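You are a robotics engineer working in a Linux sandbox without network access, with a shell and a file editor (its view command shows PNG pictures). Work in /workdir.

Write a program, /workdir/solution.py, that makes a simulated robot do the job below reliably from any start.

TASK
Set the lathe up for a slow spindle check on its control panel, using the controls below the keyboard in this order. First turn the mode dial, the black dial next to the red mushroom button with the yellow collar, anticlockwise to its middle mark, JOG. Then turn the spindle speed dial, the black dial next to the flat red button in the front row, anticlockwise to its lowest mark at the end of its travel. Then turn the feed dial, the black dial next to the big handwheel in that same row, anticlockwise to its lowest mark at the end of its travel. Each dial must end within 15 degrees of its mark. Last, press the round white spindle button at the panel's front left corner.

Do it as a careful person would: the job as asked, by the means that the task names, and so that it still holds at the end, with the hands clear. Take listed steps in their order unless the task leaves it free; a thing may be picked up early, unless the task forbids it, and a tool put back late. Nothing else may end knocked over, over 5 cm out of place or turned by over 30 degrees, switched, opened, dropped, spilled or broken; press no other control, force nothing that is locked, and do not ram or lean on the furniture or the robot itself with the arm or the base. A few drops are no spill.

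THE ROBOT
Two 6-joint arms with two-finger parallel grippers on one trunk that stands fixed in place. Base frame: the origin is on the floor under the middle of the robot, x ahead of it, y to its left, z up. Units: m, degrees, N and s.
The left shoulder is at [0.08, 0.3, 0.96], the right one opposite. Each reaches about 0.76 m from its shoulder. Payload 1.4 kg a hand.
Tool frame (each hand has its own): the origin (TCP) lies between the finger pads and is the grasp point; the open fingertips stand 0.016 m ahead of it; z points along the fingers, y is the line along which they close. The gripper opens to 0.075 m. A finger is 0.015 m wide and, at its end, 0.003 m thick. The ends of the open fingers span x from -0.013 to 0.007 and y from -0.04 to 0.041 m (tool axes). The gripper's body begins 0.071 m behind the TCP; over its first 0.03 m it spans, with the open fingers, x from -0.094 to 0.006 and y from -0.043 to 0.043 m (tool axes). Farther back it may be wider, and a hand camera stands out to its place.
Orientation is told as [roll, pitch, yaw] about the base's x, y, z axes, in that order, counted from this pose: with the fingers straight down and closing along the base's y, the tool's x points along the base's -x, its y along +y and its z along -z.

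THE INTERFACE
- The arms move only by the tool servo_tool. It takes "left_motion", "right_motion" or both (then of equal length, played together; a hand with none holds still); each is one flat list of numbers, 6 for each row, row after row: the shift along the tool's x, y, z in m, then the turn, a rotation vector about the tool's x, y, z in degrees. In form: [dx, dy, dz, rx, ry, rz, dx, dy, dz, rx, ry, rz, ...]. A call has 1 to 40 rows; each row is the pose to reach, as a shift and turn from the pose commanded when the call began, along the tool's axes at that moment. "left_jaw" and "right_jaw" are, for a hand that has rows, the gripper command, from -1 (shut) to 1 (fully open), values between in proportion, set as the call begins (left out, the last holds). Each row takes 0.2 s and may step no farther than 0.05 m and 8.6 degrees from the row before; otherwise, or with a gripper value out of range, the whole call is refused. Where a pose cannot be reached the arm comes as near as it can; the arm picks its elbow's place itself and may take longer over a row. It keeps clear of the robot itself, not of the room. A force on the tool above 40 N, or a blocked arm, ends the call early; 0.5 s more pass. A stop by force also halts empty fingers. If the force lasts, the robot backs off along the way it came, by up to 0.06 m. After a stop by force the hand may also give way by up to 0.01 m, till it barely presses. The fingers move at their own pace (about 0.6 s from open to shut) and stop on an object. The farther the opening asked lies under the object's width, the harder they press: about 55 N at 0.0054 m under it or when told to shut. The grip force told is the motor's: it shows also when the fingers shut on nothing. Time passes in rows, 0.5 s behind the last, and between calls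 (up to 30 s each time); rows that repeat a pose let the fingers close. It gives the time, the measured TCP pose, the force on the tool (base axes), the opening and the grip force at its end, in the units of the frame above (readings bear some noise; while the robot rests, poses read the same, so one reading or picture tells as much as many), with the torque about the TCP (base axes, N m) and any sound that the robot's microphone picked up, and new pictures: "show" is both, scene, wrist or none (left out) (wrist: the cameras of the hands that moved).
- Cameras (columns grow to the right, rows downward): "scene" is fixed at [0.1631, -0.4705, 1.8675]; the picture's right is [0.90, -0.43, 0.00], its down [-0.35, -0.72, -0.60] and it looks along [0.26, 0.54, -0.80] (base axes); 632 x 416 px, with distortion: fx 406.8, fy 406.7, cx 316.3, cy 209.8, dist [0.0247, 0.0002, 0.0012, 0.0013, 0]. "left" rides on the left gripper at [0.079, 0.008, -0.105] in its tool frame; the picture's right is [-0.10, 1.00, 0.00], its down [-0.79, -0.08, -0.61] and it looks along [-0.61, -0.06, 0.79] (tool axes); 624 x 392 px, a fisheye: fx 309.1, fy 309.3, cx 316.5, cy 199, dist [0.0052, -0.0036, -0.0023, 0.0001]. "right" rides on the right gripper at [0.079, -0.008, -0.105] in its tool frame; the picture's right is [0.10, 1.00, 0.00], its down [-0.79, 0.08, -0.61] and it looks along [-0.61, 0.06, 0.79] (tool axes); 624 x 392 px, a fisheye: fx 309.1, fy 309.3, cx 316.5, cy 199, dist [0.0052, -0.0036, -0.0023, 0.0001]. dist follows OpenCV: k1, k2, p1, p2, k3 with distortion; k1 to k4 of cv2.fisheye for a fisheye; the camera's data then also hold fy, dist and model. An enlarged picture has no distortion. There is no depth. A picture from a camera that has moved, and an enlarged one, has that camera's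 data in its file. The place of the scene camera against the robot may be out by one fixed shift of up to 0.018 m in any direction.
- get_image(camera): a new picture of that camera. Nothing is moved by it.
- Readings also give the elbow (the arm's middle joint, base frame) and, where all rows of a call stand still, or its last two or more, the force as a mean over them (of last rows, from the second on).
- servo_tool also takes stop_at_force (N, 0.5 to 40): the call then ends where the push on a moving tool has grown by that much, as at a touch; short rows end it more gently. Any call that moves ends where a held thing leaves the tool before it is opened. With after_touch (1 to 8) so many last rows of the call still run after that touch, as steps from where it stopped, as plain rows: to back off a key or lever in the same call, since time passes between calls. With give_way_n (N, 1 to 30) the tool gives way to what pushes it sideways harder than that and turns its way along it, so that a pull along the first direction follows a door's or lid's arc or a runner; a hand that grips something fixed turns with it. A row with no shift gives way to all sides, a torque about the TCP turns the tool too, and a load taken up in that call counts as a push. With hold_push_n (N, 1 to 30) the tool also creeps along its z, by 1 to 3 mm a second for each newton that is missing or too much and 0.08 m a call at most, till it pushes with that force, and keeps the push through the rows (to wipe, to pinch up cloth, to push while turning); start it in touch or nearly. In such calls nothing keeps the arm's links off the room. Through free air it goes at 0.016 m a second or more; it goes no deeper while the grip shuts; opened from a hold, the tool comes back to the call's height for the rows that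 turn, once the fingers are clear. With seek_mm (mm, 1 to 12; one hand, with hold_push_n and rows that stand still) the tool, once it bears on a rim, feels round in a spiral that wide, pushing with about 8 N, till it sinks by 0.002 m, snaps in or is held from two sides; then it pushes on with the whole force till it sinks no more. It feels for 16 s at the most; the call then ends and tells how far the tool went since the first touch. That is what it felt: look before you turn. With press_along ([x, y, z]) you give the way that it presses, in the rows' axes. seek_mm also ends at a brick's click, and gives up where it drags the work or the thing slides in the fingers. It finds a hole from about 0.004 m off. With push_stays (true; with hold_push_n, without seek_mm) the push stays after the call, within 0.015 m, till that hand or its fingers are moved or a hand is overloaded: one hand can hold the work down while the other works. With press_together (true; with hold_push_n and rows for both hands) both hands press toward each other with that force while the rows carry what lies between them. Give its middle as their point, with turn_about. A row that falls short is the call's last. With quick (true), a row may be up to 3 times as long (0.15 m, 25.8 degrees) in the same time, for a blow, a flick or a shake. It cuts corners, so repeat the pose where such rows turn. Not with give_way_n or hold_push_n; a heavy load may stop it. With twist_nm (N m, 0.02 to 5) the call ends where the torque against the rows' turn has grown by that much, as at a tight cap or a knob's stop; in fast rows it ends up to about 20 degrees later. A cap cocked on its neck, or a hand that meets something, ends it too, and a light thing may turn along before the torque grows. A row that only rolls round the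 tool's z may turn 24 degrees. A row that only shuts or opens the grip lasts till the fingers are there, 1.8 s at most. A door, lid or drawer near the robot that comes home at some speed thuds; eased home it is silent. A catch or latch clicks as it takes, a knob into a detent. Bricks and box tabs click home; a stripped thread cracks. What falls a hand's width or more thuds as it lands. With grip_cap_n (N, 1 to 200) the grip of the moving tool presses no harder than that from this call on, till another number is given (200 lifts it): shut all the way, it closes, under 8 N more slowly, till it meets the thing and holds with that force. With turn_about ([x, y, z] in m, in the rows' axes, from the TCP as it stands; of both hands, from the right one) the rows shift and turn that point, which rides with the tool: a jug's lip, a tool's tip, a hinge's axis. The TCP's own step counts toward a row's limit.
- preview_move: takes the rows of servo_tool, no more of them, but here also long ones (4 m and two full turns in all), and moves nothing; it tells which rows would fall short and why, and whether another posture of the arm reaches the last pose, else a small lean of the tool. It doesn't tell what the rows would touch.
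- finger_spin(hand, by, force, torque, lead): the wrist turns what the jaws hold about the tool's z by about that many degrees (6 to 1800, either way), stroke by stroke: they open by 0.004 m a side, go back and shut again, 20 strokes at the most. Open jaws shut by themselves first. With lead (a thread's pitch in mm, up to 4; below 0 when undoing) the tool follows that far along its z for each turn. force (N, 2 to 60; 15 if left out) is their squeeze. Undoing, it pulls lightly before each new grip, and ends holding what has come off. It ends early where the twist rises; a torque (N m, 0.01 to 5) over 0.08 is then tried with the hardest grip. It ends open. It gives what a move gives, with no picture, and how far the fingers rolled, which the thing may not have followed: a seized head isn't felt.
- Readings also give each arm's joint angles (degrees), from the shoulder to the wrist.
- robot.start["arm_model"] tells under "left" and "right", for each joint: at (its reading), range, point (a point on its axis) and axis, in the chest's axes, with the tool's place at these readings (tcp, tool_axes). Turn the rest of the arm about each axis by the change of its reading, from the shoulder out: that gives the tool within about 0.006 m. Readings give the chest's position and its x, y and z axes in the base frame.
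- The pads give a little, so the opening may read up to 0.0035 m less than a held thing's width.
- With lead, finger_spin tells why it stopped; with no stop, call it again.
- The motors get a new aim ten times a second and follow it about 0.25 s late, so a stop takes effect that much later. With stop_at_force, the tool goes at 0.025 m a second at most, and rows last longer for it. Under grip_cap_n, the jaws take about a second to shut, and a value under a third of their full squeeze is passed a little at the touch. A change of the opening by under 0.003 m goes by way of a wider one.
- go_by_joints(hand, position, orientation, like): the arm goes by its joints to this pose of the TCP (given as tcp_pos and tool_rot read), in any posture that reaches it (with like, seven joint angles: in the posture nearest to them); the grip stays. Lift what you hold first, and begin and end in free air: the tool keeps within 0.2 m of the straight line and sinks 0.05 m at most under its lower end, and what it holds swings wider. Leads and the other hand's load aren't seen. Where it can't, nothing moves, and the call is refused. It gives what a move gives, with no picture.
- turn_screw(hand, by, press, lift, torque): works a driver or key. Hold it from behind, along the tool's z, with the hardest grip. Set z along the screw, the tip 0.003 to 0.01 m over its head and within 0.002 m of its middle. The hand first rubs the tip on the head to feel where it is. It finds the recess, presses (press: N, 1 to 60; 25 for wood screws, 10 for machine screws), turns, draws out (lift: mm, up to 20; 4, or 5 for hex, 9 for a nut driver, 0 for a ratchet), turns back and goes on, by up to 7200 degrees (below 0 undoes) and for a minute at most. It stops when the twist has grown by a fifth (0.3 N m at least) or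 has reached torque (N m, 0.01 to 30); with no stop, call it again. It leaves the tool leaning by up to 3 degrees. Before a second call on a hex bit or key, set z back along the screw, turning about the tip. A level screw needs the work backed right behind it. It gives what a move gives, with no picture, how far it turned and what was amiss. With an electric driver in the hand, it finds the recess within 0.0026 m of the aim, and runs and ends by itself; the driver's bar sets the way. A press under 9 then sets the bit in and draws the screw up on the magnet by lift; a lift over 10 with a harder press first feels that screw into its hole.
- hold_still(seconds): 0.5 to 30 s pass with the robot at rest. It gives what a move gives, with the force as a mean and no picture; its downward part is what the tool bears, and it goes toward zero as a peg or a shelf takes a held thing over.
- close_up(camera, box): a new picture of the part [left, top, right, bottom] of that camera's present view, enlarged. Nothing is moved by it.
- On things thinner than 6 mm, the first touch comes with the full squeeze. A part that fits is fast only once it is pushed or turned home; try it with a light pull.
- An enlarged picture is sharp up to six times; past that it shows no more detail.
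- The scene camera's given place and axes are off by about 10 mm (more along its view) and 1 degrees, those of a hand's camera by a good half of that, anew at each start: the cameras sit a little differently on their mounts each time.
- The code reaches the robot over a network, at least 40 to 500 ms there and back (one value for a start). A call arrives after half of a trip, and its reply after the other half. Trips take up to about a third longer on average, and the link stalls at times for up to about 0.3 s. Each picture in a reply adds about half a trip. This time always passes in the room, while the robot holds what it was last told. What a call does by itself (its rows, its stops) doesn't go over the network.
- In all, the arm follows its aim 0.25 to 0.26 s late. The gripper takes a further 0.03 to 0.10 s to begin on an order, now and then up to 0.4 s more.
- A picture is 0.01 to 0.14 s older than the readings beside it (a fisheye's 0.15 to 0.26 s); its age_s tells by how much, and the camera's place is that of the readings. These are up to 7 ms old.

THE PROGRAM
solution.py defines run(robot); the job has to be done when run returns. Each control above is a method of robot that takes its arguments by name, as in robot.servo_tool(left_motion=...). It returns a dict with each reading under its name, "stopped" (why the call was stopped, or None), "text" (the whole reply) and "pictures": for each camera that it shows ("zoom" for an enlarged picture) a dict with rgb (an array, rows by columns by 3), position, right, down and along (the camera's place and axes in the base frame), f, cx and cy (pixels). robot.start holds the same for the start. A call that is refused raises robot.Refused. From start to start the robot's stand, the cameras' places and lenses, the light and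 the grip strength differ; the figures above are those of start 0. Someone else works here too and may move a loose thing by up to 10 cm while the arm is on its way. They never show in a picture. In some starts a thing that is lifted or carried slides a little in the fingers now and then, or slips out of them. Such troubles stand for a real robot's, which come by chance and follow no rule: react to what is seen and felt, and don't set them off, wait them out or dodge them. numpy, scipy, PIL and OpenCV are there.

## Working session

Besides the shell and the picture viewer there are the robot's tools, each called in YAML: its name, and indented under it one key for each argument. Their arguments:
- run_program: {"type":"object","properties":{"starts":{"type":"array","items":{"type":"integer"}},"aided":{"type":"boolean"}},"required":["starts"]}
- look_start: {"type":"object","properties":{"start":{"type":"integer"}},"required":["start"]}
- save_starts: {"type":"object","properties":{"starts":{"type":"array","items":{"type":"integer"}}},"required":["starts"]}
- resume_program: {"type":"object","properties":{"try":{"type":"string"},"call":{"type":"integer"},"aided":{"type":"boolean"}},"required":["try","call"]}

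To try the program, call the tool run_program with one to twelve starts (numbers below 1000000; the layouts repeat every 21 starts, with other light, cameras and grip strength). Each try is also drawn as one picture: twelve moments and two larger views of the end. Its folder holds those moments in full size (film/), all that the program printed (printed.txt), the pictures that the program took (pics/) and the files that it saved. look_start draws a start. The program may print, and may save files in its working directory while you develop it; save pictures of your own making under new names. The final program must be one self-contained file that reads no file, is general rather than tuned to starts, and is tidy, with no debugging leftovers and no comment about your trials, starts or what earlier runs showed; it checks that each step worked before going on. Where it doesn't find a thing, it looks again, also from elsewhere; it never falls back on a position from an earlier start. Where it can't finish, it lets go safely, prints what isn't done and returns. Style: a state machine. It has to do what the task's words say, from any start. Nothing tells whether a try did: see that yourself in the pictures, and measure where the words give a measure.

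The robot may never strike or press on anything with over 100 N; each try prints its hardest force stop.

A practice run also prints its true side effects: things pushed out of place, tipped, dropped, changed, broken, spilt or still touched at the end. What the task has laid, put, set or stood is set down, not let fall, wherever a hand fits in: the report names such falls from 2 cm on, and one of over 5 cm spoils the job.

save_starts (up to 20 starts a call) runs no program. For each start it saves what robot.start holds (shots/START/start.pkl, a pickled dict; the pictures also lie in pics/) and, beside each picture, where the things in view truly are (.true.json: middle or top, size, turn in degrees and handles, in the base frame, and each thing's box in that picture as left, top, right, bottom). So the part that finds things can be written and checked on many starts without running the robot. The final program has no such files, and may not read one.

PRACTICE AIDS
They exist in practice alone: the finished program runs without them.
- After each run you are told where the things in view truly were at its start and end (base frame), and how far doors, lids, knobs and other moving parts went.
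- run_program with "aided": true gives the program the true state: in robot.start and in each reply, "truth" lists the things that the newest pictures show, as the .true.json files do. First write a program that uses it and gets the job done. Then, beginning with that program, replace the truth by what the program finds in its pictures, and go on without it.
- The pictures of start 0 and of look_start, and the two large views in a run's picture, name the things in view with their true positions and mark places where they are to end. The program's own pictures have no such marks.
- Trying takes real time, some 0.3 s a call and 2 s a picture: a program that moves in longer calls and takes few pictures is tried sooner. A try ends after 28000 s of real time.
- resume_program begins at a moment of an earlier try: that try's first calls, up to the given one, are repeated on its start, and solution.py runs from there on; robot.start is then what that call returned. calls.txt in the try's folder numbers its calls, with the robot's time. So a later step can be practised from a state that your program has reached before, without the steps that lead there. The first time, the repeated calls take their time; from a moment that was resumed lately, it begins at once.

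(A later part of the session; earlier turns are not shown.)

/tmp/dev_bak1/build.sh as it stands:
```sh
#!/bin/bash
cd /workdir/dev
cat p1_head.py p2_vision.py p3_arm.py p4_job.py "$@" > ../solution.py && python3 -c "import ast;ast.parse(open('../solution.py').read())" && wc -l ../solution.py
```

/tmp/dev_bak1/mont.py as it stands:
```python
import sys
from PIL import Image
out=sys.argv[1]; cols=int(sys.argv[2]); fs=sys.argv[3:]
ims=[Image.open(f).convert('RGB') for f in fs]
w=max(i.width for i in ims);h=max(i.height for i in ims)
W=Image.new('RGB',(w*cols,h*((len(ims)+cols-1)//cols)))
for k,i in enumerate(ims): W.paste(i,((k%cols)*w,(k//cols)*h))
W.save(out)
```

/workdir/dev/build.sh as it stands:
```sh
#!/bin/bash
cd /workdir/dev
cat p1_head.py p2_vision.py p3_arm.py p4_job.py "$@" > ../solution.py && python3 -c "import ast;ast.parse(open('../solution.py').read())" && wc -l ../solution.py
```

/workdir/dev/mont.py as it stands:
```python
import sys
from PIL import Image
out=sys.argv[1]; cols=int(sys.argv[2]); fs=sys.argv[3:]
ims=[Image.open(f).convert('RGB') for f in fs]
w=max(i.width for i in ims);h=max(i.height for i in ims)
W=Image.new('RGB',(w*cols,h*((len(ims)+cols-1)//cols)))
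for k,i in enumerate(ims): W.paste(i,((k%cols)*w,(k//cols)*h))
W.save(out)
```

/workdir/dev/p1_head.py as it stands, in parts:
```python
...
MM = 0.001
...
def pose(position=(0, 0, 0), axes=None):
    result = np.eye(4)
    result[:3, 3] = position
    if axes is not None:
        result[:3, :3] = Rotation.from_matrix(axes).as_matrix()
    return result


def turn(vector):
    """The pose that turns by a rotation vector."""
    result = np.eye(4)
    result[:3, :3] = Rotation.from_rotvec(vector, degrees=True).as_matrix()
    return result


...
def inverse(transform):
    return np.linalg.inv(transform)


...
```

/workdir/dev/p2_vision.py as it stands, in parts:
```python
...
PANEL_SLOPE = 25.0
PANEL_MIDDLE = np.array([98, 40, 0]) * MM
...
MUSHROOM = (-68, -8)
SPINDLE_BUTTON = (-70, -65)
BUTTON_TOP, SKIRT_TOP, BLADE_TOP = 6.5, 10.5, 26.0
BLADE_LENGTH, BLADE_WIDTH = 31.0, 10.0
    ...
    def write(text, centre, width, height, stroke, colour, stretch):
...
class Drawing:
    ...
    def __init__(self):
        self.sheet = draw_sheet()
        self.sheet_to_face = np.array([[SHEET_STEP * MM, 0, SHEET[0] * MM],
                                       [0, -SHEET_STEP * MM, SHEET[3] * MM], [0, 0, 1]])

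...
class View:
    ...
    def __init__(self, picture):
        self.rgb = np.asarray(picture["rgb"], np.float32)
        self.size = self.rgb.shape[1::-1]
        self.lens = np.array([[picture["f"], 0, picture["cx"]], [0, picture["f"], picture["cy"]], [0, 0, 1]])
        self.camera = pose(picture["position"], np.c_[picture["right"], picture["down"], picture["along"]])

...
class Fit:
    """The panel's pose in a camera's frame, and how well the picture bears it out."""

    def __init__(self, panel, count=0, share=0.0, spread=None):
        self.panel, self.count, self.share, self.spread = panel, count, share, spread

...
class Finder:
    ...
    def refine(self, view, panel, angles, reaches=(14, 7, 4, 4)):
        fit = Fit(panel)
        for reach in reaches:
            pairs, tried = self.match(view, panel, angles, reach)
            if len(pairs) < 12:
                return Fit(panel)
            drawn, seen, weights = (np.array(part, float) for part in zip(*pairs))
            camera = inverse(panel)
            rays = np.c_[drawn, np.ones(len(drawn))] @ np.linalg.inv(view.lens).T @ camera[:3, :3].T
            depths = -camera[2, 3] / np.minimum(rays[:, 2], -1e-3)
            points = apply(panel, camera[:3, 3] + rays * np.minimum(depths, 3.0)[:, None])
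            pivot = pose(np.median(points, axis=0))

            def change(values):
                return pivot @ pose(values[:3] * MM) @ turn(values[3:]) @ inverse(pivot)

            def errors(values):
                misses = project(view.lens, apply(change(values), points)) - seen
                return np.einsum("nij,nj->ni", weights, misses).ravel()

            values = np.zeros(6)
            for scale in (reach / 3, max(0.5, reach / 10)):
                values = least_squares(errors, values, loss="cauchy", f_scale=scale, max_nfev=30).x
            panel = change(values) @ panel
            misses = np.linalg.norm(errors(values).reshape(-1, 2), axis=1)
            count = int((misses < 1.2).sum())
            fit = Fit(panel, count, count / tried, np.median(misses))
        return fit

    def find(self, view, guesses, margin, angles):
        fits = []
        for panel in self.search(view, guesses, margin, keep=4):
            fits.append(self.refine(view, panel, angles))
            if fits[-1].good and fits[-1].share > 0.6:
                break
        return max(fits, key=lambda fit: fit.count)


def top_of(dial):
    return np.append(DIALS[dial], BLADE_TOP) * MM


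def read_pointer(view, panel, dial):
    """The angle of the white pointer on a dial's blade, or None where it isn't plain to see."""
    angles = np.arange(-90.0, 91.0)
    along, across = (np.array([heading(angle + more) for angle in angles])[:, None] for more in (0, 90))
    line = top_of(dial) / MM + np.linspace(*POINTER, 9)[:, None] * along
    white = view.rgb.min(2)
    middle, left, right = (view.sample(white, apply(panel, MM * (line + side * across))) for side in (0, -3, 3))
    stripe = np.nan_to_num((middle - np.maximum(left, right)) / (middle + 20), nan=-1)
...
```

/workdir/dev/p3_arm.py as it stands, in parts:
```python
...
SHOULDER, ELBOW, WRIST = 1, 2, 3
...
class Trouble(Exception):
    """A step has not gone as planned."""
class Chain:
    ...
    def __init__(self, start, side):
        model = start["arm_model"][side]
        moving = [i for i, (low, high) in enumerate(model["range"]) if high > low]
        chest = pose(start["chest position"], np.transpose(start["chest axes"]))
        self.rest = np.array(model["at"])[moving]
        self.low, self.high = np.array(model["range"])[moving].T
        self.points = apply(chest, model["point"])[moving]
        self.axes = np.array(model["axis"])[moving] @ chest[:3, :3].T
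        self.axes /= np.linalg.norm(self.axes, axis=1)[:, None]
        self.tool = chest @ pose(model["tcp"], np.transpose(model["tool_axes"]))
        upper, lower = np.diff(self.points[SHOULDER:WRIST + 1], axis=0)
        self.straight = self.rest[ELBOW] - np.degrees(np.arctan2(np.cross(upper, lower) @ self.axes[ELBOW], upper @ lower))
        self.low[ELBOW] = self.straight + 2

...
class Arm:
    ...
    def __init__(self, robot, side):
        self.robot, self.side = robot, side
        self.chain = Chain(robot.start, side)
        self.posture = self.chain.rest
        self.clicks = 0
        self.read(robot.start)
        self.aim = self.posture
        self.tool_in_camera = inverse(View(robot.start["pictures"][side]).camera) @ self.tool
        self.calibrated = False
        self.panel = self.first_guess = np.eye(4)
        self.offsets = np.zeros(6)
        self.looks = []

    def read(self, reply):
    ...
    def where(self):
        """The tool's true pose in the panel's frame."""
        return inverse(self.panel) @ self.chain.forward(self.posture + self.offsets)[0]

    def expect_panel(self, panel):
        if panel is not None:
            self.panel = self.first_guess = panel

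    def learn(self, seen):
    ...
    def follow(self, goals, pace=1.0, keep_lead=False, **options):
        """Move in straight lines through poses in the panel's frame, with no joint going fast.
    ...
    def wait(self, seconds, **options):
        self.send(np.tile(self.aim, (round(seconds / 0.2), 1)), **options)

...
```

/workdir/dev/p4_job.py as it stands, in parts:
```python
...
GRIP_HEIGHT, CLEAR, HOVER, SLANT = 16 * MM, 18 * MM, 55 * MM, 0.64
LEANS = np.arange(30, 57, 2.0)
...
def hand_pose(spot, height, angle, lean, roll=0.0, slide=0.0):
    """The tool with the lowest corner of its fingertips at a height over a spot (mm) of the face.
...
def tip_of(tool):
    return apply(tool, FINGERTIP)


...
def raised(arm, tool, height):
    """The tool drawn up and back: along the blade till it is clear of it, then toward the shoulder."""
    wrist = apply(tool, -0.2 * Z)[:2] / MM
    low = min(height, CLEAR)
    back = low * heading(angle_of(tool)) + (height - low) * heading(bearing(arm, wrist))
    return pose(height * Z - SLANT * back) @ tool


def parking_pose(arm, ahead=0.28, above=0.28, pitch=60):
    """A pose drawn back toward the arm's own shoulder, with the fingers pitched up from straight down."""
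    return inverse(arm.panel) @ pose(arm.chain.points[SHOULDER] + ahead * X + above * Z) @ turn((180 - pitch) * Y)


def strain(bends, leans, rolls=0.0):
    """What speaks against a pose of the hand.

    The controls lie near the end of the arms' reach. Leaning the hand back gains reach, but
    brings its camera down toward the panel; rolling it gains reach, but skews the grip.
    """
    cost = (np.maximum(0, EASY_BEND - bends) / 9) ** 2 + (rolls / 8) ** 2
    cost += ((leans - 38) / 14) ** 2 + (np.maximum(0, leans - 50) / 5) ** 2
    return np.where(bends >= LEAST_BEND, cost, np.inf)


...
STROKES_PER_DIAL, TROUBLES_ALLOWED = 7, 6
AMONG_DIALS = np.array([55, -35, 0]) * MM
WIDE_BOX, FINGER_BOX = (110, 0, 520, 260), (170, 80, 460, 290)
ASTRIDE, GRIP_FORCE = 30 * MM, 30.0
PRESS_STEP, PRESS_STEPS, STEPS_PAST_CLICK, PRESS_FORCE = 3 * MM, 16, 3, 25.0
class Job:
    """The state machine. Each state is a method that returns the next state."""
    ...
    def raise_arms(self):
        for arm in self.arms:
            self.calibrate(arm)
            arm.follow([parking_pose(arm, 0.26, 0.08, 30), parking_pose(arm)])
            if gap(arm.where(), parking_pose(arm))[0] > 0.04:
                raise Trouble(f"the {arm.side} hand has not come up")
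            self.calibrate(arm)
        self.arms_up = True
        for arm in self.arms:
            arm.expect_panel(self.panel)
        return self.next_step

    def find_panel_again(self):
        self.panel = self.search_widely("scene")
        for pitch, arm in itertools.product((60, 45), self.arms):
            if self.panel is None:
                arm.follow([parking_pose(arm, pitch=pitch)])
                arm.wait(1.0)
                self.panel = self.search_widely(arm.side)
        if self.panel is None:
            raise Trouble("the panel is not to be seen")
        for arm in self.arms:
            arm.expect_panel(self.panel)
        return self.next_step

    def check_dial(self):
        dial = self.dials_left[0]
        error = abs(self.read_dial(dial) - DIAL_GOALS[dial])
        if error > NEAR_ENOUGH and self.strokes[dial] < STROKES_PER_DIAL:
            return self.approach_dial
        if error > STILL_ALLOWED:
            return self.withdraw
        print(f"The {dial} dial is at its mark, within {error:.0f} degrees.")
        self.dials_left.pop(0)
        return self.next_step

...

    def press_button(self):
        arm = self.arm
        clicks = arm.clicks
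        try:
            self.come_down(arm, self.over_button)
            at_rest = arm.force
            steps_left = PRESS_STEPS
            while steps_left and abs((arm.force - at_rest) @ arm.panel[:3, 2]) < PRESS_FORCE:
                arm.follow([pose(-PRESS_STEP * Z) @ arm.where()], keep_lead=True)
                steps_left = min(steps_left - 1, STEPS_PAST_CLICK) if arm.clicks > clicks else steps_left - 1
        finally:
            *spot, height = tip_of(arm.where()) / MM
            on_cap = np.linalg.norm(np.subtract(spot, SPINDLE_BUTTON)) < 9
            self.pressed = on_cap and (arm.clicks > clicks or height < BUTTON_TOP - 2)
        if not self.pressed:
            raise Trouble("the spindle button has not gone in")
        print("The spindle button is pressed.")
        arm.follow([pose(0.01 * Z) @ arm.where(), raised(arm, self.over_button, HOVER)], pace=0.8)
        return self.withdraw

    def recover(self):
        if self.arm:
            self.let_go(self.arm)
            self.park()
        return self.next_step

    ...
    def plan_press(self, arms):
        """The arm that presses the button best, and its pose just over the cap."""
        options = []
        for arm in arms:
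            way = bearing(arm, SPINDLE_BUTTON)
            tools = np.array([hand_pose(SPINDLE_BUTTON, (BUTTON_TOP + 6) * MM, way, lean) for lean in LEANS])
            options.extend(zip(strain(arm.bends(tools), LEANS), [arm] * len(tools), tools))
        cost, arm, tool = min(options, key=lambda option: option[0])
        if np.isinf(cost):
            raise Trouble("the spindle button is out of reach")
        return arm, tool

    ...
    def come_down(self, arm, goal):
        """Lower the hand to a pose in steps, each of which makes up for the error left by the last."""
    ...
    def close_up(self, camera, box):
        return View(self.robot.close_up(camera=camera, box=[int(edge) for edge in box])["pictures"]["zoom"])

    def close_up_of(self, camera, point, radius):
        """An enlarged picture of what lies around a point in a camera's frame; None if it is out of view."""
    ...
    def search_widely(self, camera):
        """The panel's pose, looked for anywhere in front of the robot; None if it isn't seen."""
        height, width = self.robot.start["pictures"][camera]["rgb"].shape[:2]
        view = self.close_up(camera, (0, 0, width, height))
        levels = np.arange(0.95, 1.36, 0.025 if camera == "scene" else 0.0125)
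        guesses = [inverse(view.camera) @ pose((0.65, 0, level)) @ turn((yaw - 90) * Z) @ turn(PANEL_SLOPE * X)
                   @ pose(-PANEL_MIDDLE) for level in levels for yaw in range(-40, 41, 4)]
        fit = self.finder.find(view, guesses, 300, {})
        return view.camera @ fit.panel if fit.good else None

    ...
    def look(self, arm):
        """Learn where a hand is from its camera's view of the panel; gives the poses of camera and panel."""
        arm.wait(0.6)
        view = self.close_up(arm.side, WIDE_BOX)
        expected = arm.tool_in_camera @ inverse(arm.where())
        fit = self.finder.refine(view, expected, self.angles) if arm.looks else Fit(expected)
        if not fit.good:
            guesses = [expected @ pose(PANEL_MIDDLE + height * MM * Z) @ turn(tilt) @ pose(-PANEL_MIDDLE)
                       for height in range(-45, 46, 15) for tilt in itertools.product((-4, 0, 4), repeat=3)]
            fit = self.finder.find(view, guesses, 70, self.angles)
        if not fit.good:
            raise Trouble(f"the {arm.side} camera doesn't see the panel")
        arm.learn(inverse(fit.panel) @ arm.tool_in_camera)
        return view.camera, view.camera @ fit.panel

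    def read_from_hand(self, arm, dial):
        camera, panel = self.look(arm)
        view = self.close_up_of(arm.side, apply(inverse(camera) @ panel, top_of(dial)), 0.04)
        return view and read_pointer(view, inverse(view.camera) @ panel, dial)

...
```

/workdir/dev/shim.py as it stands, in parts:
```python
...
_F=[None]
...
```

View /workdir/dev/a.png

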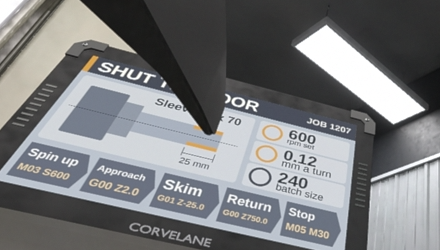

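```bash
cd /workdir/dev; python3 - <<'E'
p=open('p4_job.py').read()
p=p.replace('''        camera, panel = self.look(arm)
        view = self.close_up_of(''','''        """A dial's angle, unless the hand's camera is too far or too low to tell it well."""
        camera, panel = self.look(arm)
        eye = (inverse(panel) @ camera)[:3, 3] - top_of(dial)
        if eye @ eye > SURE_RANGE * eye[2]:
            return None
        view = self.close_up_of(''')
p=p.replace('AMONG_DIALS = np.array([55, -35, 0]) * MM\n','AMONG_DIALS, SURE_RANGE = np.array([55, -35, 0]) * MM, 0.9\n')
old=p[p.index('    def press_button(self):'):p.index('    def recover(self):')]
new='''    def press_button(self):
        arm = self.arm
        clicks = arm.clicks
        try:
            self.come_down(arm, self.over_button)
            at_rest, steps_left = arm.force, PRESS_STEPS
            while steps_left and abs((arm.force - at_rest) @ arm.panel[:3, 2]) < PRESS_FORCE:
                arm.follow([pose(-PRESS_STEP * Z) @ arm.where()], keep_lead=True)
                steps_left = min(steps_left - 1, STEPS_PAST_CLICK if arm.clicks > clicks else PRESS_STEPS)
        finally:
            on_cap = np.linalg.norm(tip_of(arm.where())[:2] / MM - SPINDLE_BUTTON) < CAP_RADIUS
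            self.pressed = on_cap and arm.clicks > clicks
        if not self.pressed:
            raise Trouble("the spindle button has not clicked")
        print("The spindle button is pressed.")
        arm.follow([pose(0.01 * Z) @ arm.where(), raised(arm, self.over_button, HOVER)], pace=0.8)
        return self.withdraw

'''
p=p.replace(old,new)
p=p.replace('''            tools = np.array([hand_pose(SPINDLE_BUTTON, (BUTTON_TOP + 6) * MM, way, lean) for lean in LEANS])
''','''            height = (BUTTON_TOP + 6) * MM
            tools = np.array([hand_pose(SPINDLE_BUTTON, height, way, lean, slide=-2 * MM) for lean in LEANS])
''')
p=p.replace('''        if not fit.good:
            raise Trouble(f"the {arm.side} camera doesn't see the panel")''','''        if not fit.good:
            self.panel = None
            raise Trouble(f"the {arm.side} camera doesn't see the panel")''')
old=p[p.index('        self.arms_up = True\n'):p.index('    def check_dial(self):')]
new='''        self.arms_up = True
        return self.take_panel if self.panel is not None else self.next_step

    def find_panel_again(self):
        self.panel = self.search_widely("scene")
        for pitch, arm in itertools.product((60, 45), self.arms):
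            if self.panel is None:
                arm.follow([parking_pose(arm, pitch=pitch)])
                arm.wait(1.0)
                self.panel = self.search_widely(arm.side)
        if self.panel is None:
            raise Trouble("the panel is not to be seen")
        return self.take_panel

    def take_panel(self):
        for arm in self.arms:
            arm.expect_panel(self.panel)
        return self.next_step

'''
p=p.replace(old,new)
open('p4_job.py','w').write(p)

p=open('p3_arm.py').read()
p=p.replace('''        self.panel = self.first_guess = np.eye(4)
        self.offsets = np.zeros(6)
        self.looks = []
''','''        self.expect_panel(np.eye(4))
''')
p=p.replace('''        if panel is not None:
            self.panel = self.first_guess = panel
''','''        """Begin anew from a rough pose of the panel."""
        self.panel = self.first_guess = panel
        self.offsets = np.zeros(6)
        self.looks = []
''')
p=p.replace('''        self.straight = self.rest[ELBOW] - np.degrees(np.arctan2(np.cross(upper, lower) @ self.axes[ELBOW], upper @ lower))
''','''        bend = np.arctan2(np.cross(upper, lower) @ self.axes[ELBOW], upper @ lower)
        self.straight = self.rest[ELBOW] - np.degrees(bend)
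''')
open('p3_arm.py','w').write(p)

p=open('p2_vision.py').read()
p=p.replace('''    def __init__(self, panel, count=0, share=0.0, spread=None):
        self.panel, self.count, self.share, self.spread = panel, count, share, spread''','''    def __init__(self, panel, count=0, share=0.0):
        self.panel, self.count, self.share = panel, count, share''')
p=p.replace('Fit(panel, count, count / tried, np.median(misses))','Fit(panel, count, count / tried)')
p=p.replace('SPINDLE_BUTTON = (-70, -65)\n','SPINDLE_BUTTON, CAP_RADIUS = (-70, -65), 13.5\n')
open('p2_vision.py','w').write(p)
E
cat > shim3.py <<'E'

_sw=Job.search_widely
def search_widely(s,camera):
    if camera=='scene': return None
    r=_sw(s,camera); print('Search',camera,None if r is None else r[:3,3]*1000); return r
Job.search_widely=search_widely
Job.read_from_scene=lambda s,d: None
E
./build.sh; awk 'length>120{print FILENAME": "FNR": "length}' ../solution.py; python3 -m pyflakes ../solution.py 2>&1 | head; ./build.sh shim.py shim3.py
```

```text
992 ../solution.py
python3.13: No module named pyflakes
1051 ../solution.py
```

run_program:
  starts: [0,2,13]
  aided: true

```text
start 0: the program ran to its end; ended at 279 s after 152 calls; force stops 0; side effects: none; picture: runs/016_start0/film.png
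truly, at the start (base frame, m): mode dial middle [0.594, 0.03, 1.147], turned to 120.0 degrees (shut 0.0, open 120.0); spindle speed dial middle [0.552, -0.035, 1.121], turned to 120.0 degrees (shut 0.0, open 120.0); feed dial middle [0.567, -0.101, 1.12], turned to 60.0 degrees (shut 0.0, open 120.0); spindle button middle [0.523, 0.084, 1.113], slid to -0.0 (shut 0.0, open 0.003); ink pad middle [0.378, -0.449, 0.728], turned -45.0 degrees; route card middle [0.247, -0.361, 0.72], turned -37.0 degrees; marker pen middle [0.216, -0.491, 0.729], turned -51.0 degrees; jog handwheel middle [0.593, -0.173, 1.122], turned to 0.0 degrees (shut 0.0, open 360.0); air gun middle [0.706, -0.239, 1.03], turned 14.0 degrees; white wiper cloth middle [0.491, -0.601, 0.723], its own corners [[0.332, -0.615, 0.725], [0.498, -0.756, 0.723], [0.641, -0.589, 0.724], [0.476, -0.448, 0.723]], 100% lying open; air gun trigger middle [0.705, -0.239, 1.055], turned to -0.0 degrees (shut 0.0, open 5.0); cycle start button middle [0.648, -0.235, 1.133], slid to -0.0 (shut 0.0, open 0.003); emergency stop middle [0.567, 0.093, 1.152], slid to 0.0 (shut 0.0, open 0.007); feed hold button middle [0.538, 0.026, 1.113], slid to -0.0 (shut 0.0, open 0.003); work lamp switch middle [0.65, -0.173, 1.15], turned to 90.0 degrees (shut 0.0, open 90.0); chuck button middle [0.719, -0.298, 1.115], slid to -0.0 (shut 0.0, open 0.003)
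truly, at the end (base frame, m): mode dial middle [0.594, 0.03, 1.147], turned to 60.3 degrees (shut 0.0, open 120.0); spindle speed dial middle [0.552, -0.035, 1.121], turned to 0.7 degrees (shut 0.0, open 120.0); feed dial middle [0.567, -0.101, 1.12], turned to 1.0 degrees (shut 0.0, open 120.0); spindle button middle [0.523, 0.084, 1.113], slid to -0.0 (shut 0.0, open 0.003); jog handwheel middle [0.593, -0.173, 1.122], turned to 0.0 degrees (shut 0.0, open 360.0); emergency stop middle [0.567, 0.093, 1.152], slid to 0.0 (shut 0.0, open 0.007); cycle start button middle [0.648, -0.235, 1.133], slid to -0.0 (shut 0.0, open 0.003); work lamp switch middle [0.65, -0.173, 1.15], turned to 90.0 degrees (shut 0.0, open 90.0); jog step dial middle [0.631, -0.098, 1.15], turned to 0.0 degrees (shut 0.0, open 90.0); feed hold button middle [0.538, 0.026, 1.113], slid to -0.0 (shut 0.0, open 0.003); chuck button middle [0.719, -0.298, 1.115], slid to -0.0 (shut 0.0, open 0.003); air gun trigger middle [0.705, -0.239, 1.055], turned to -0.0 degrees (shut 0.0, open 5.0); air gun middle [0.706, -0.239, 1.03], turned 14.0 degrees; reset button middle [0.76, -0.288, 1.135], slid to -0.0 (shut 0.0, open 0.003)
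truly, parts that move: mode dial turns from 0 (shut) to 120 (open) degrees: 120 at the start, 60.3 to 120 on the way, 60.3 at the end; spindle speed dial turns from 0 (shut) to 120 (open) degrees: 120 at the start, 0.7 to 120 on the way, 0.7 at the end; feed dial turns from 0 (shut) to 120 (open) degrees: 60 at the start, 1 to 60 on the way, 1 at the end; spindle button slides from 0 (shut) to 3 (open) mm: -0 at the start, -0 to 3 on the way, -0 at the end; jog handwheel turns from 0 (shut) to 360 (open) degrees: 0 at the start, 0 to 0 on the way, 0 at the end; air gun trigger turns from 0 (shut) to 5 (open) degrees: -0 at the start, -0 to -0 on the way, -0 at the end; cycle start button slides from 0 (shut) to 3 (open) mm: -0 at the start, -0 to -0 on the way, -0 at the end; emergency stop slides from 0 (shut) to 7 (open) mm: 0 at the start, 0 to 0 on the way, 0 at the end
Search left [ 593.2   18.7 1133.9]
The mode dial is at its mark, within 0 degrees.
The speed dial is at its mark, within 1 degrees.
The feed dial is at its mark, within 1 degrees.
The spindle button is pressed.
The lathe is set up for the spindle check.

start 2: the program ran to its end; ended at 535 s after 88 calls; force stops 0; side effects: none; picture: runs/016_start2/film.png
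truly, at the start (base frame, m): mode dial middle [0.63, 0.065, 1.147], turned to 120.0 degrees (shut 0.0, open 120.0); spindle speed dial middle [0.587, 0.001, 1.121], turned to 120.0 degrees (shut 0.0, open 120.0); feed dial middle [0.602, -0.066, 1.12], turned to 60.0 degrees (shut 0.0, open 120.0); spindle button middle [0.559, 0.119, 1.113], slid to -0.0 (shut 0.0, open 0.003); route card middle [0.283, -0.325, 0.72], turned -37.0 degrees; ink pad middle [0.413, -0.414, 0.728], turned -45.0 degrees; marker pen middle [0.251, -0.456, 0.729], turned -51.0 degrees; metal sleeve middle [0.173, -0.513, 0.759], turned -45.0 degrees; white wiper cloth middle [0.526, -0.565, 0.723], its own corners [[0.368, -0.58, 0.725], [0.533, -0.721, 0.723], [0.677, -0.554, 0.724], [0.511, -0.413, 0.723]], 100% lying open; jog handwheel middle [0.628, -0.137, 1.122], turned to 0.0 degrees (shut 0.0, open 360.0); feed hold button middle [0.573, 0.061, 1.113], slid to -0.0 (shut 0.0, open 0.003); work tray middle [0.166, -0.541, 0.731], turned -45.0 degrees; emergency stop middle [0.602, 0.128, 1.152], slid to 0.0 (shut 0.0, open 0.007); air gun middle [0.742, -0.203, 1.03], turned 14.0 degrees; cycle start button middle [0.684, -0.2, 1.133], slid to -0.0 (shut 0.0, open 0.003); air gun trigger middle [0.741, -0.204, 1.055], turned to -0.0 degrees (shut 0.0, open 5.0)
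truly, at the end (base frame, m): mode dial middle [0.63, 0.065, 1.147], turned to 120.0 degrees (shut 0.0, open 120.0); spindle speed dial middle [0.587, 0.001, 1.121], turned to 120.0 degrees (shut 0.0, open 120.0); feed dial middle [0.602, -0.066, 1.12], turned to 60.0 degrees (shut 0.0, open 120.0); spindle button middle [0.559, 0.119, 1.113], slid to -0.0 (shut 0.0, open 0.003); emergency stop middle [0.602, 0.128, 1.152], slid to 0.0 (shut 0.0, open 0.007); jog handwheel middle [0.628, -0.137, 1.122], turned to 0.0 degrees (shut 0.0, open 360.0); feed hold button middle [0.573, 0.061, 1.113], slid to -0.0 (shut 0.0, open 0.003); cycle start button middle [0.684, -0.2, 1.133], slid to -0.0 (shut 0.0, open 0.003); work lamp switch middle [0.686, -0.137, 1.15], turned to 90.0 degrees (shut 0.0, open 90.0); jog step dial middle [0.667, -0.063, 1.15], turned to 0.0 degrees (shut 0.0, open 90.0); chuck button middle [0.754, -0.263, 1.115], slid to -0.0 (shut 0.0, open 0.003); air gun trigger middle [0.741, -0.204, 1.055], turned to -0.0 degrees (shut 0.0, open 5.0); air gun middle [0.742, -0.203, 1.03], turned 14.0 degrees
truly, parts that move: mode dial turns from 0 (shut) to 120 (open) degrees: 120 at the start, 120 to 120 on the way, 120 at the end; spindle speed dial turns from 0 (shut) to 120 (open) degrees: 120 at the start, 120 to 120 on the way, 120 at the end; feed dial turns from 0 (shut) to 120 (open) degrees: 60 at the start, 60 to 60 on the way, 60 at the end; spindle button slides from 0 (shut) to 3 (open) mm: -0 at the start, -0 to -0 on the way, -0 at the end; jog handwheel turns from 0 (shut) to 360 (open) degrees: 0 at the start, 0 to 0 on the way, 0 at the end; feed hold button slides from 0 (shut) to 3 (open) mm: -0 at the start, -0 to -0 on the way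, -0 at the end; emergency stop slides from 0 (shut) to 7 (open) mm: 0 at the start, 0 to 0 on the way, 0 at the end; cycle start button slides from 0 (shut) to 3 (open) mm: -0 at the start, -0 to -0 on the way, -0 at the end
Search left None
Search right None
Search left None
Search right None
Trouble in find_panel_again: the panel is not to be seen.
Search left None
Search right None
Search left None
Search right None
Trouble in find_panel_again: the panel is not to be seen.
Search left None
Search right None
Search left None
Search right None
Trouble in find_panel_again: the panel is not to be seen.
Search left None
Search right None
Search left None
Search right None
Trouble in find_panel_again: the panel is not to be seen.
Search left None
Search right None
Search left None
Search right None
Trouble in find_panel_again: the panel is not to be seen.
Search left None
Search right None
Search left None
Search right None
Trouble in find_panel_again: the panel is not to be seen.
Search left None
Search right None
Search left None
Search right None
Trouble in find_panel_again: the panel is not to be seen.
Not done: the mode dial is not set; the speed dial is not set; the feed dial is not set; the spindle button is not pressed.

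start 13: the program ran to its end; ended at 344 s after 167 calls; force stops 0; side effects: none; picture: runs/016_start13/film.png
truly, at the start (base frame, m): mode dial middle [0.63, -0.005, 1.147], turned to 120.0 degrees (shut 0.0, open 120.0); spindle speed dial middle [0.587, -0.07, 1.121], turned to 120.0 degrees (shut 0.0, open 120.0); feed dial middle [0.602, -0.136, 1.12], turned to 60.0 degrees (shut 0.0, open 120.0); spindle button middle [0.559, 0.049, 1.113], slid to -0.0 (shut 0.0, open 0.003); route card middle [0.283, -0.396, 0.72], turned -37.0 degrees; ink pad middle [0.413, -0.485, 0.728], turned -45.0 degrees; marker pen middle [0.251, -0.527, 0.729], turned -51.0 degrees; jog handwheel middle [0.628, -0.208, 1.122], turned to 0.0 degrees (shut 0.0, open 360.0); air gun middle [0.742, -0.274, 1.03], turned 14.0 degrees; cycle start button middle [0.684, -0.27, 1.133], slid to -0.0 (shut 0.0, open 0.003); air gun trigger middle [0.741, -0.275, 1.055], turned to -0.0 degrees (shut 0.0, open 5.0); white wiper cloth middle [0.526, -0.636, 0.723], its own corners [[0.368, -0.65, 0.725], [0.533, -0.791, 0.723], [0.677, -0.624, 0.724], [0.511, -0.483, 0.723]], 100% lying open; work lamp switch middle [0.686, -0.208, 1.15], turned to 90.0 degrees (shut 0.0, open 90.0); feed hold button middle [0.573, -0.009, 1.113], slid to -0.0 (shut 0.0, open 0.003); emergency stop middle [0.602, 0.058, 1.152], slid to 0.0 (shut 0.0, open 0.007); jog step dial middle [0.667, -0.133, 1.15], turned to 0.0 degrees (shut 0.0, open 90.0)
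truly, at the end (base frame, m): mode dial middle [0.63, -0.005, 1.147], turned to 60.3 degrees (shut 0.0, open 120.0); spindle speed dial middle [0.587, -0.07, 1.121], turned to 0.9 degrees (shut 0.0, open 120.0); feed dial middle [0.602, -0.136, 1.12], turned to 0.9 degrees (shut 0.0, open 120.0); spindle button middle [0.559, 0.049, 1.113], slid to -0.0 (shut 0.0, open 0.003); jog handwheel middle [0.628, -0.208, 1.122], turned to 0.0 degrees (shut 0.0, open 360.0); cycle start button middle [0.684, -0.27, 1.133], slid to -0.0 (shut 0.0, open 0.003); work lamp switch middle [0.686, -0.208, 1.15], turned to 90.0 degrees (shut 0.0, open 90.0); emergency stop middle [0.602, 0.058, 1.152], slid to 0.0 (shut 0.0, open 0.007); jog step dial middle [0.667, -0.133, 1.15], turned to 0.0 degrees (shut 0.0, open 90.0); feed hold button middle [0.573, -0.009, 1.113], slid to -0.0 (shut 0.0, open 0.003); air gun trigger middle [0.741, -0.275, 1.055], turned to -0.0 degrees (shut 0.0, open 5.0); air gun middle [0.742, -0.274, 1.03], turned 14.0 degrees
truly, parts that move: mode dial turns from 0 (shut) to 120 (open) degrees: 120 at the start, 60.3 to 120 on the way, 60.3 at the end; spindle speed dial turns from 0 (shut) to 120 (open) degrees: 120 at the start, 0.9 to 120 on the way, 0.9 at the end; feed dial turns from 0 (shut) to 120 (open) degrees: 60 at the start, 0.9 to 60 on the way, 0.9 at the end; spindle button slides from 0 (shut) to 3 (open) mm: -0 at the start, -0 to 3 on the way, -0 at the end; jog handwheel turns from 0 (shut) to 360 (open) degrees: 0 at the start, 0 to 0 on the way, 0 at the end; cycle start button slides from 0 (shut) to 3 (open) mm: -0 at the start, -0 to -0 on the way, -0 at the end; air gun trigger turns from 0 (shut) to 5 (open) degrees: -0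 at the start, -0 to -0 on the way, -0 at the end; work lamp switch turns from 0 (shut) to 90 (open) degrees: 90 at the start, 90 to 90 on the way, 90 at the end
Search left None
Search right None
Search left None
Search right None
Trouble in find_panel_again: the panel is not to be seen.
Search left None
Search right [ 645.6  -25.0 1135.9]
The mode dial is at its mark, within 1 degrees.
The speed dial is at its mark, within 0 degrees.
The feed dial is at its mark, within 1 degrees.
The spindle button is pressed.
The lathe is set up for the spindle check.
```

```bash
cd /workdir; ls runs/016_start2/pics/*zoom.png | head -8; python3 dev/mont.py dev/a.png 2 $(ls runs/016_start2/pics/*zoom.png | sed -n 3,6p); cat $(ls runs/016_start2/pics/*zoom.json | sed -n 3,4p) | tr -d ' \n'; cat dev/t3.py
```

```text
runs/016_start2/pics/001_zoom.png
runs/016_start2/pics/004_zoom.png
runs/016_start2/pics/009_zoom.png
runs/016_start2/pics/013_zoom.png
runs/016_start2/pics/017_zoom.png
runs/016_start2/pics/021_zoom.png
runs/016_start2/pics/025_zoom.png
runs/016_start2/pics/029_zoom.png
{"position":[0.2285,0.3079,1.2251],"right":[0.0493,0.9955,0.0812],"down":[-0.1371,-0.0738,0.9878],"along":[0.9893,-0.0599,0.1329],"f":145.5,"cx":311.8,"cy":311.8,"age_s":0.188}{"position":[0.229,-0.3083,1.2243],"right":[-0.0464,0.9952,-0.0855],"down":[-0.1319,0.0787,0.9882],"along":[0.9902,0.0571,0.1277],"f":145.5,"cx":311.8,"cy":311.8,"age_s":0.21}exec(open('p1_head.py').read()+open('p2_vision.py').read())
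import pics,kin,time,pickle,sys
np.set_printoptions(suppress=True,linewidth=200,precision=1,floatmode='fixed')
F=Finder()
def undist(p):
    h,w=p['rgb'].shape[:2]
    xs,ys=np.meshgrid(np.arange(w),np.arange(h)); q=pics.proj(p,np.dstack([(xs-p['cx'])/p['f'],(ys-p['cy'])/p['f'],np.ones(xs.shape)])).astype(np.float32)
    d={k:v for k,v in p.items() if k not in('dist','model','fy')}; d.update(rgb=cv2.remap(p['rgb'],q,None,cv2.INTER_CUBIC)); return d
def standing(middle,yaw):
    return pose(middle)@turn((yaw-90)*Z)@turn(PANEL_SLOPE*X)@pose(-PANEL_MIDDLE)
for s in range(int(sys.argv[1]),int(sys.argv[2])):
    d,t=kin.load(s); true=pose(t['mode dial']['pivot'],kin.PR)
    v=View(undist(pics.rd(f'/workdir/shots/{s}/pics/000_scene.png')))
    t0=time.time()
    gs=[inverse(v.camera)@standing((0.65,0,z),yaw) for z in np.arange(0.95,1.36,0.025) for yaw in range(-40,41,4)]
    c=F.search(v,gs,300,4); t1=time.time()
    out=[]
    for g in c[:1]:
        e=inverse(true)@v.camera@g
        out.append((apply(e,PANEL_MIDDLE)-PANEL_MIDDLE)/MM); out.append(turn_of(e))
    fits=[F.refine(v,g,{},(8,5,4)) for g in c]
    fit=max(fits,key=lambda f:f.count); e=inverse(true)@v.camera@fit.panel
    print(s,*out,[(f.count,round(f.share,2)) for f in fits],(apply(e,PANEL_MIDDLE)-PANEL_MIDDLE)/MM,turn_of(e),round(t1-t0,1),round(time.time()-t1,1),flush=True)
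```

View /workdir/dev/a.png

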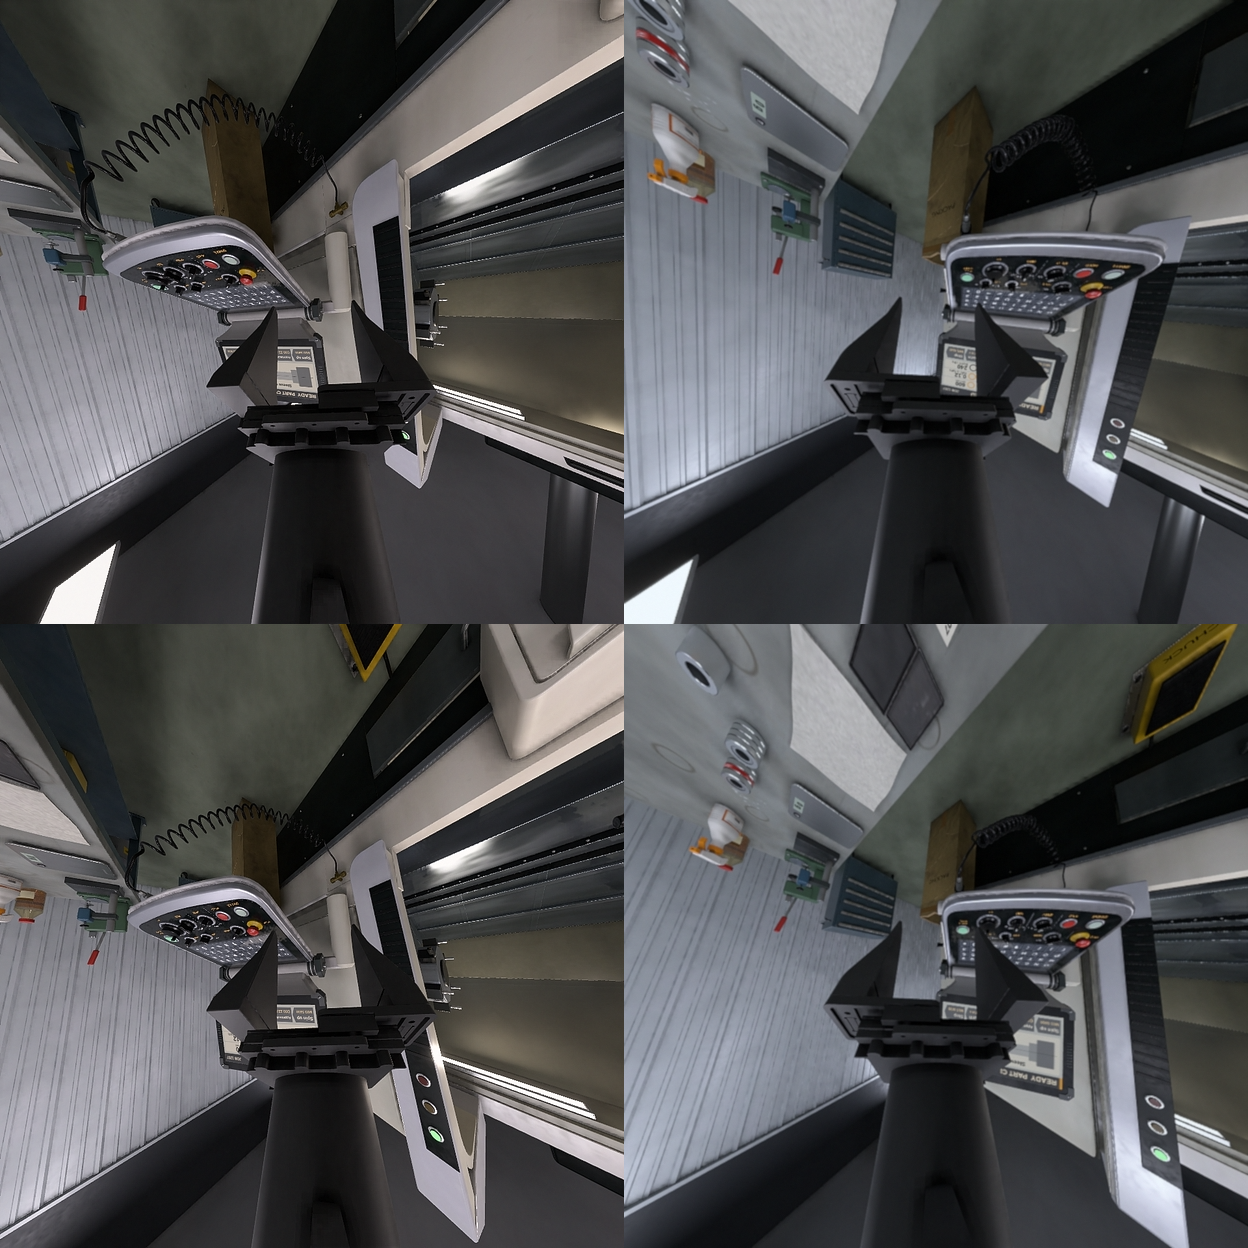

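```bash
cd /workdir/dev; python3 - <<'E'
p=open('p2_vision.py').read()
p=p.replace('''        return max(fits, key=lambda fit: fit.count)
''','''        return max(fits, key=lambda fit: fit.count)

    def find_near(self, view, panel, angles):
        guesses = [panel @ pose(PANEL_MIDDLE + height * MM * Z) @ turn(tilt) @ pose(-PANEL_MIDDLE)
                   for height in range(-45, 46, 15) for tilt in itertools.product((-4, 0, 4), repeat=3)]
        return self.find(view, guesses, 70, angles)

    def find_anywhere(self, view):
        """Look for the panel at any height and heading at which one could work it."""
        guesses = [inverse(view.camera) @ pose((0.65, 0, level)) @ turn((yaw - 90) * Z) @ turn(PANEL_SLOPE * X)
                   @ pose(-PANEL_MIDDLE) for level in np.arange(0.95, 1.36, 0.025) for yaw in range(-40, 41, 4)]
        fit = self.find(view, guesses, 300, {})
        return fit if fit.good else self.find_near(view, fit.panel, {})
''')
open('p2_vision.py','w').write(p)
p=open('p4_job.py').read()
old=p[p.index('''        height, width = self.robot.start["pictures"][camera]["rgb"].shape[:2]'''):p.index('''        return view.camera @ fit.panel if fit.good else None''')]
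p=p.replace(old,'''        height, width = self.robot.start["pictures"][camera]["rgb"].shape[:2]
        view = self.close_up(camera, (0, 0, width, height) if camera == "scene" else WIDE_BOX)
        fit = self.finder.find_anywhere(view)
''')
old=p[p.index('''            guesses = [expected @'''):p.index('''        if not fit.good:
            self.panel = None''')]
p=p.replace(old,'''            fit = self.finder.find_near(view, expected, self.angles)
''')
old=p[p.index('def parking_pose'):p.index('def strain')]
p=p.replace(old,'''def parking_pose(arm, ahead=0.28, above=0.28, pitch=60, inward=0):
    """A pose drawn back toward the arm's own shoulder, with the fingers pitched up from straight down."""
    shoulder = arm.chain.points[SHOULDER]
    return (inverse(arm.panel) @ pose(shoulder + ahead * X + above * Z) @ turn(-np.sign(shoulder[1]) * inward * Z)
            @ turn((180 - pitch) * Y))


''')
p=p.replace('''        for pitch, arm in itertools.product((60, 45), self.arms):
            if self.panel is None:
                arm.follow([parking_pose(arm, pitch=pitch)])
                arm.wait(1.0)
                self.panel = self.search_widely(arm.side)
''','''        for (above, inward), arm in itertools.product(LOOKOUTS, self.arms):
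            if self.panel is None:
                arm.follow([parking_pose(arm, 0.3, above, inward=inward)])
                arm.wait(1.0)
                self.panel = self.search_widely(arm.side)
                arm.follow([parking_pose(arm)])
''')
p=p.replace('WIDE_BOX, FINGER_BOX =','LOOKOUTS = ((0.38, 25), (0.32, 12))\nWIDE_BOX, FINGER_BOX =')
open('p4_job.py','w').write(p)
E
cat > shim4.py <<'E'

_sw=Job.search_widely
def search_widely(s,camera):
    if camera=='scene': return None
    r=_sw(s,camera); print('Search',camera,None if r is None else r[:3,3]*1000,_F[0].count,round(_F[0].share,2)); s.res=r if r is not None else getattr(s,'res',None); s.n=getattr(s,'n',0)+1
    return s.res if s.n>=4 else None
Job.search_widely=search_widely
Job.read_from_scene=lambda s,d: None
def approach_dial(s):
    print('Read',s.angles); return s.withdraw
Job.approach_dial=approach_dial
E
./build.sh shim.py shim4.py
```

```text
1066 ../solution.py
```

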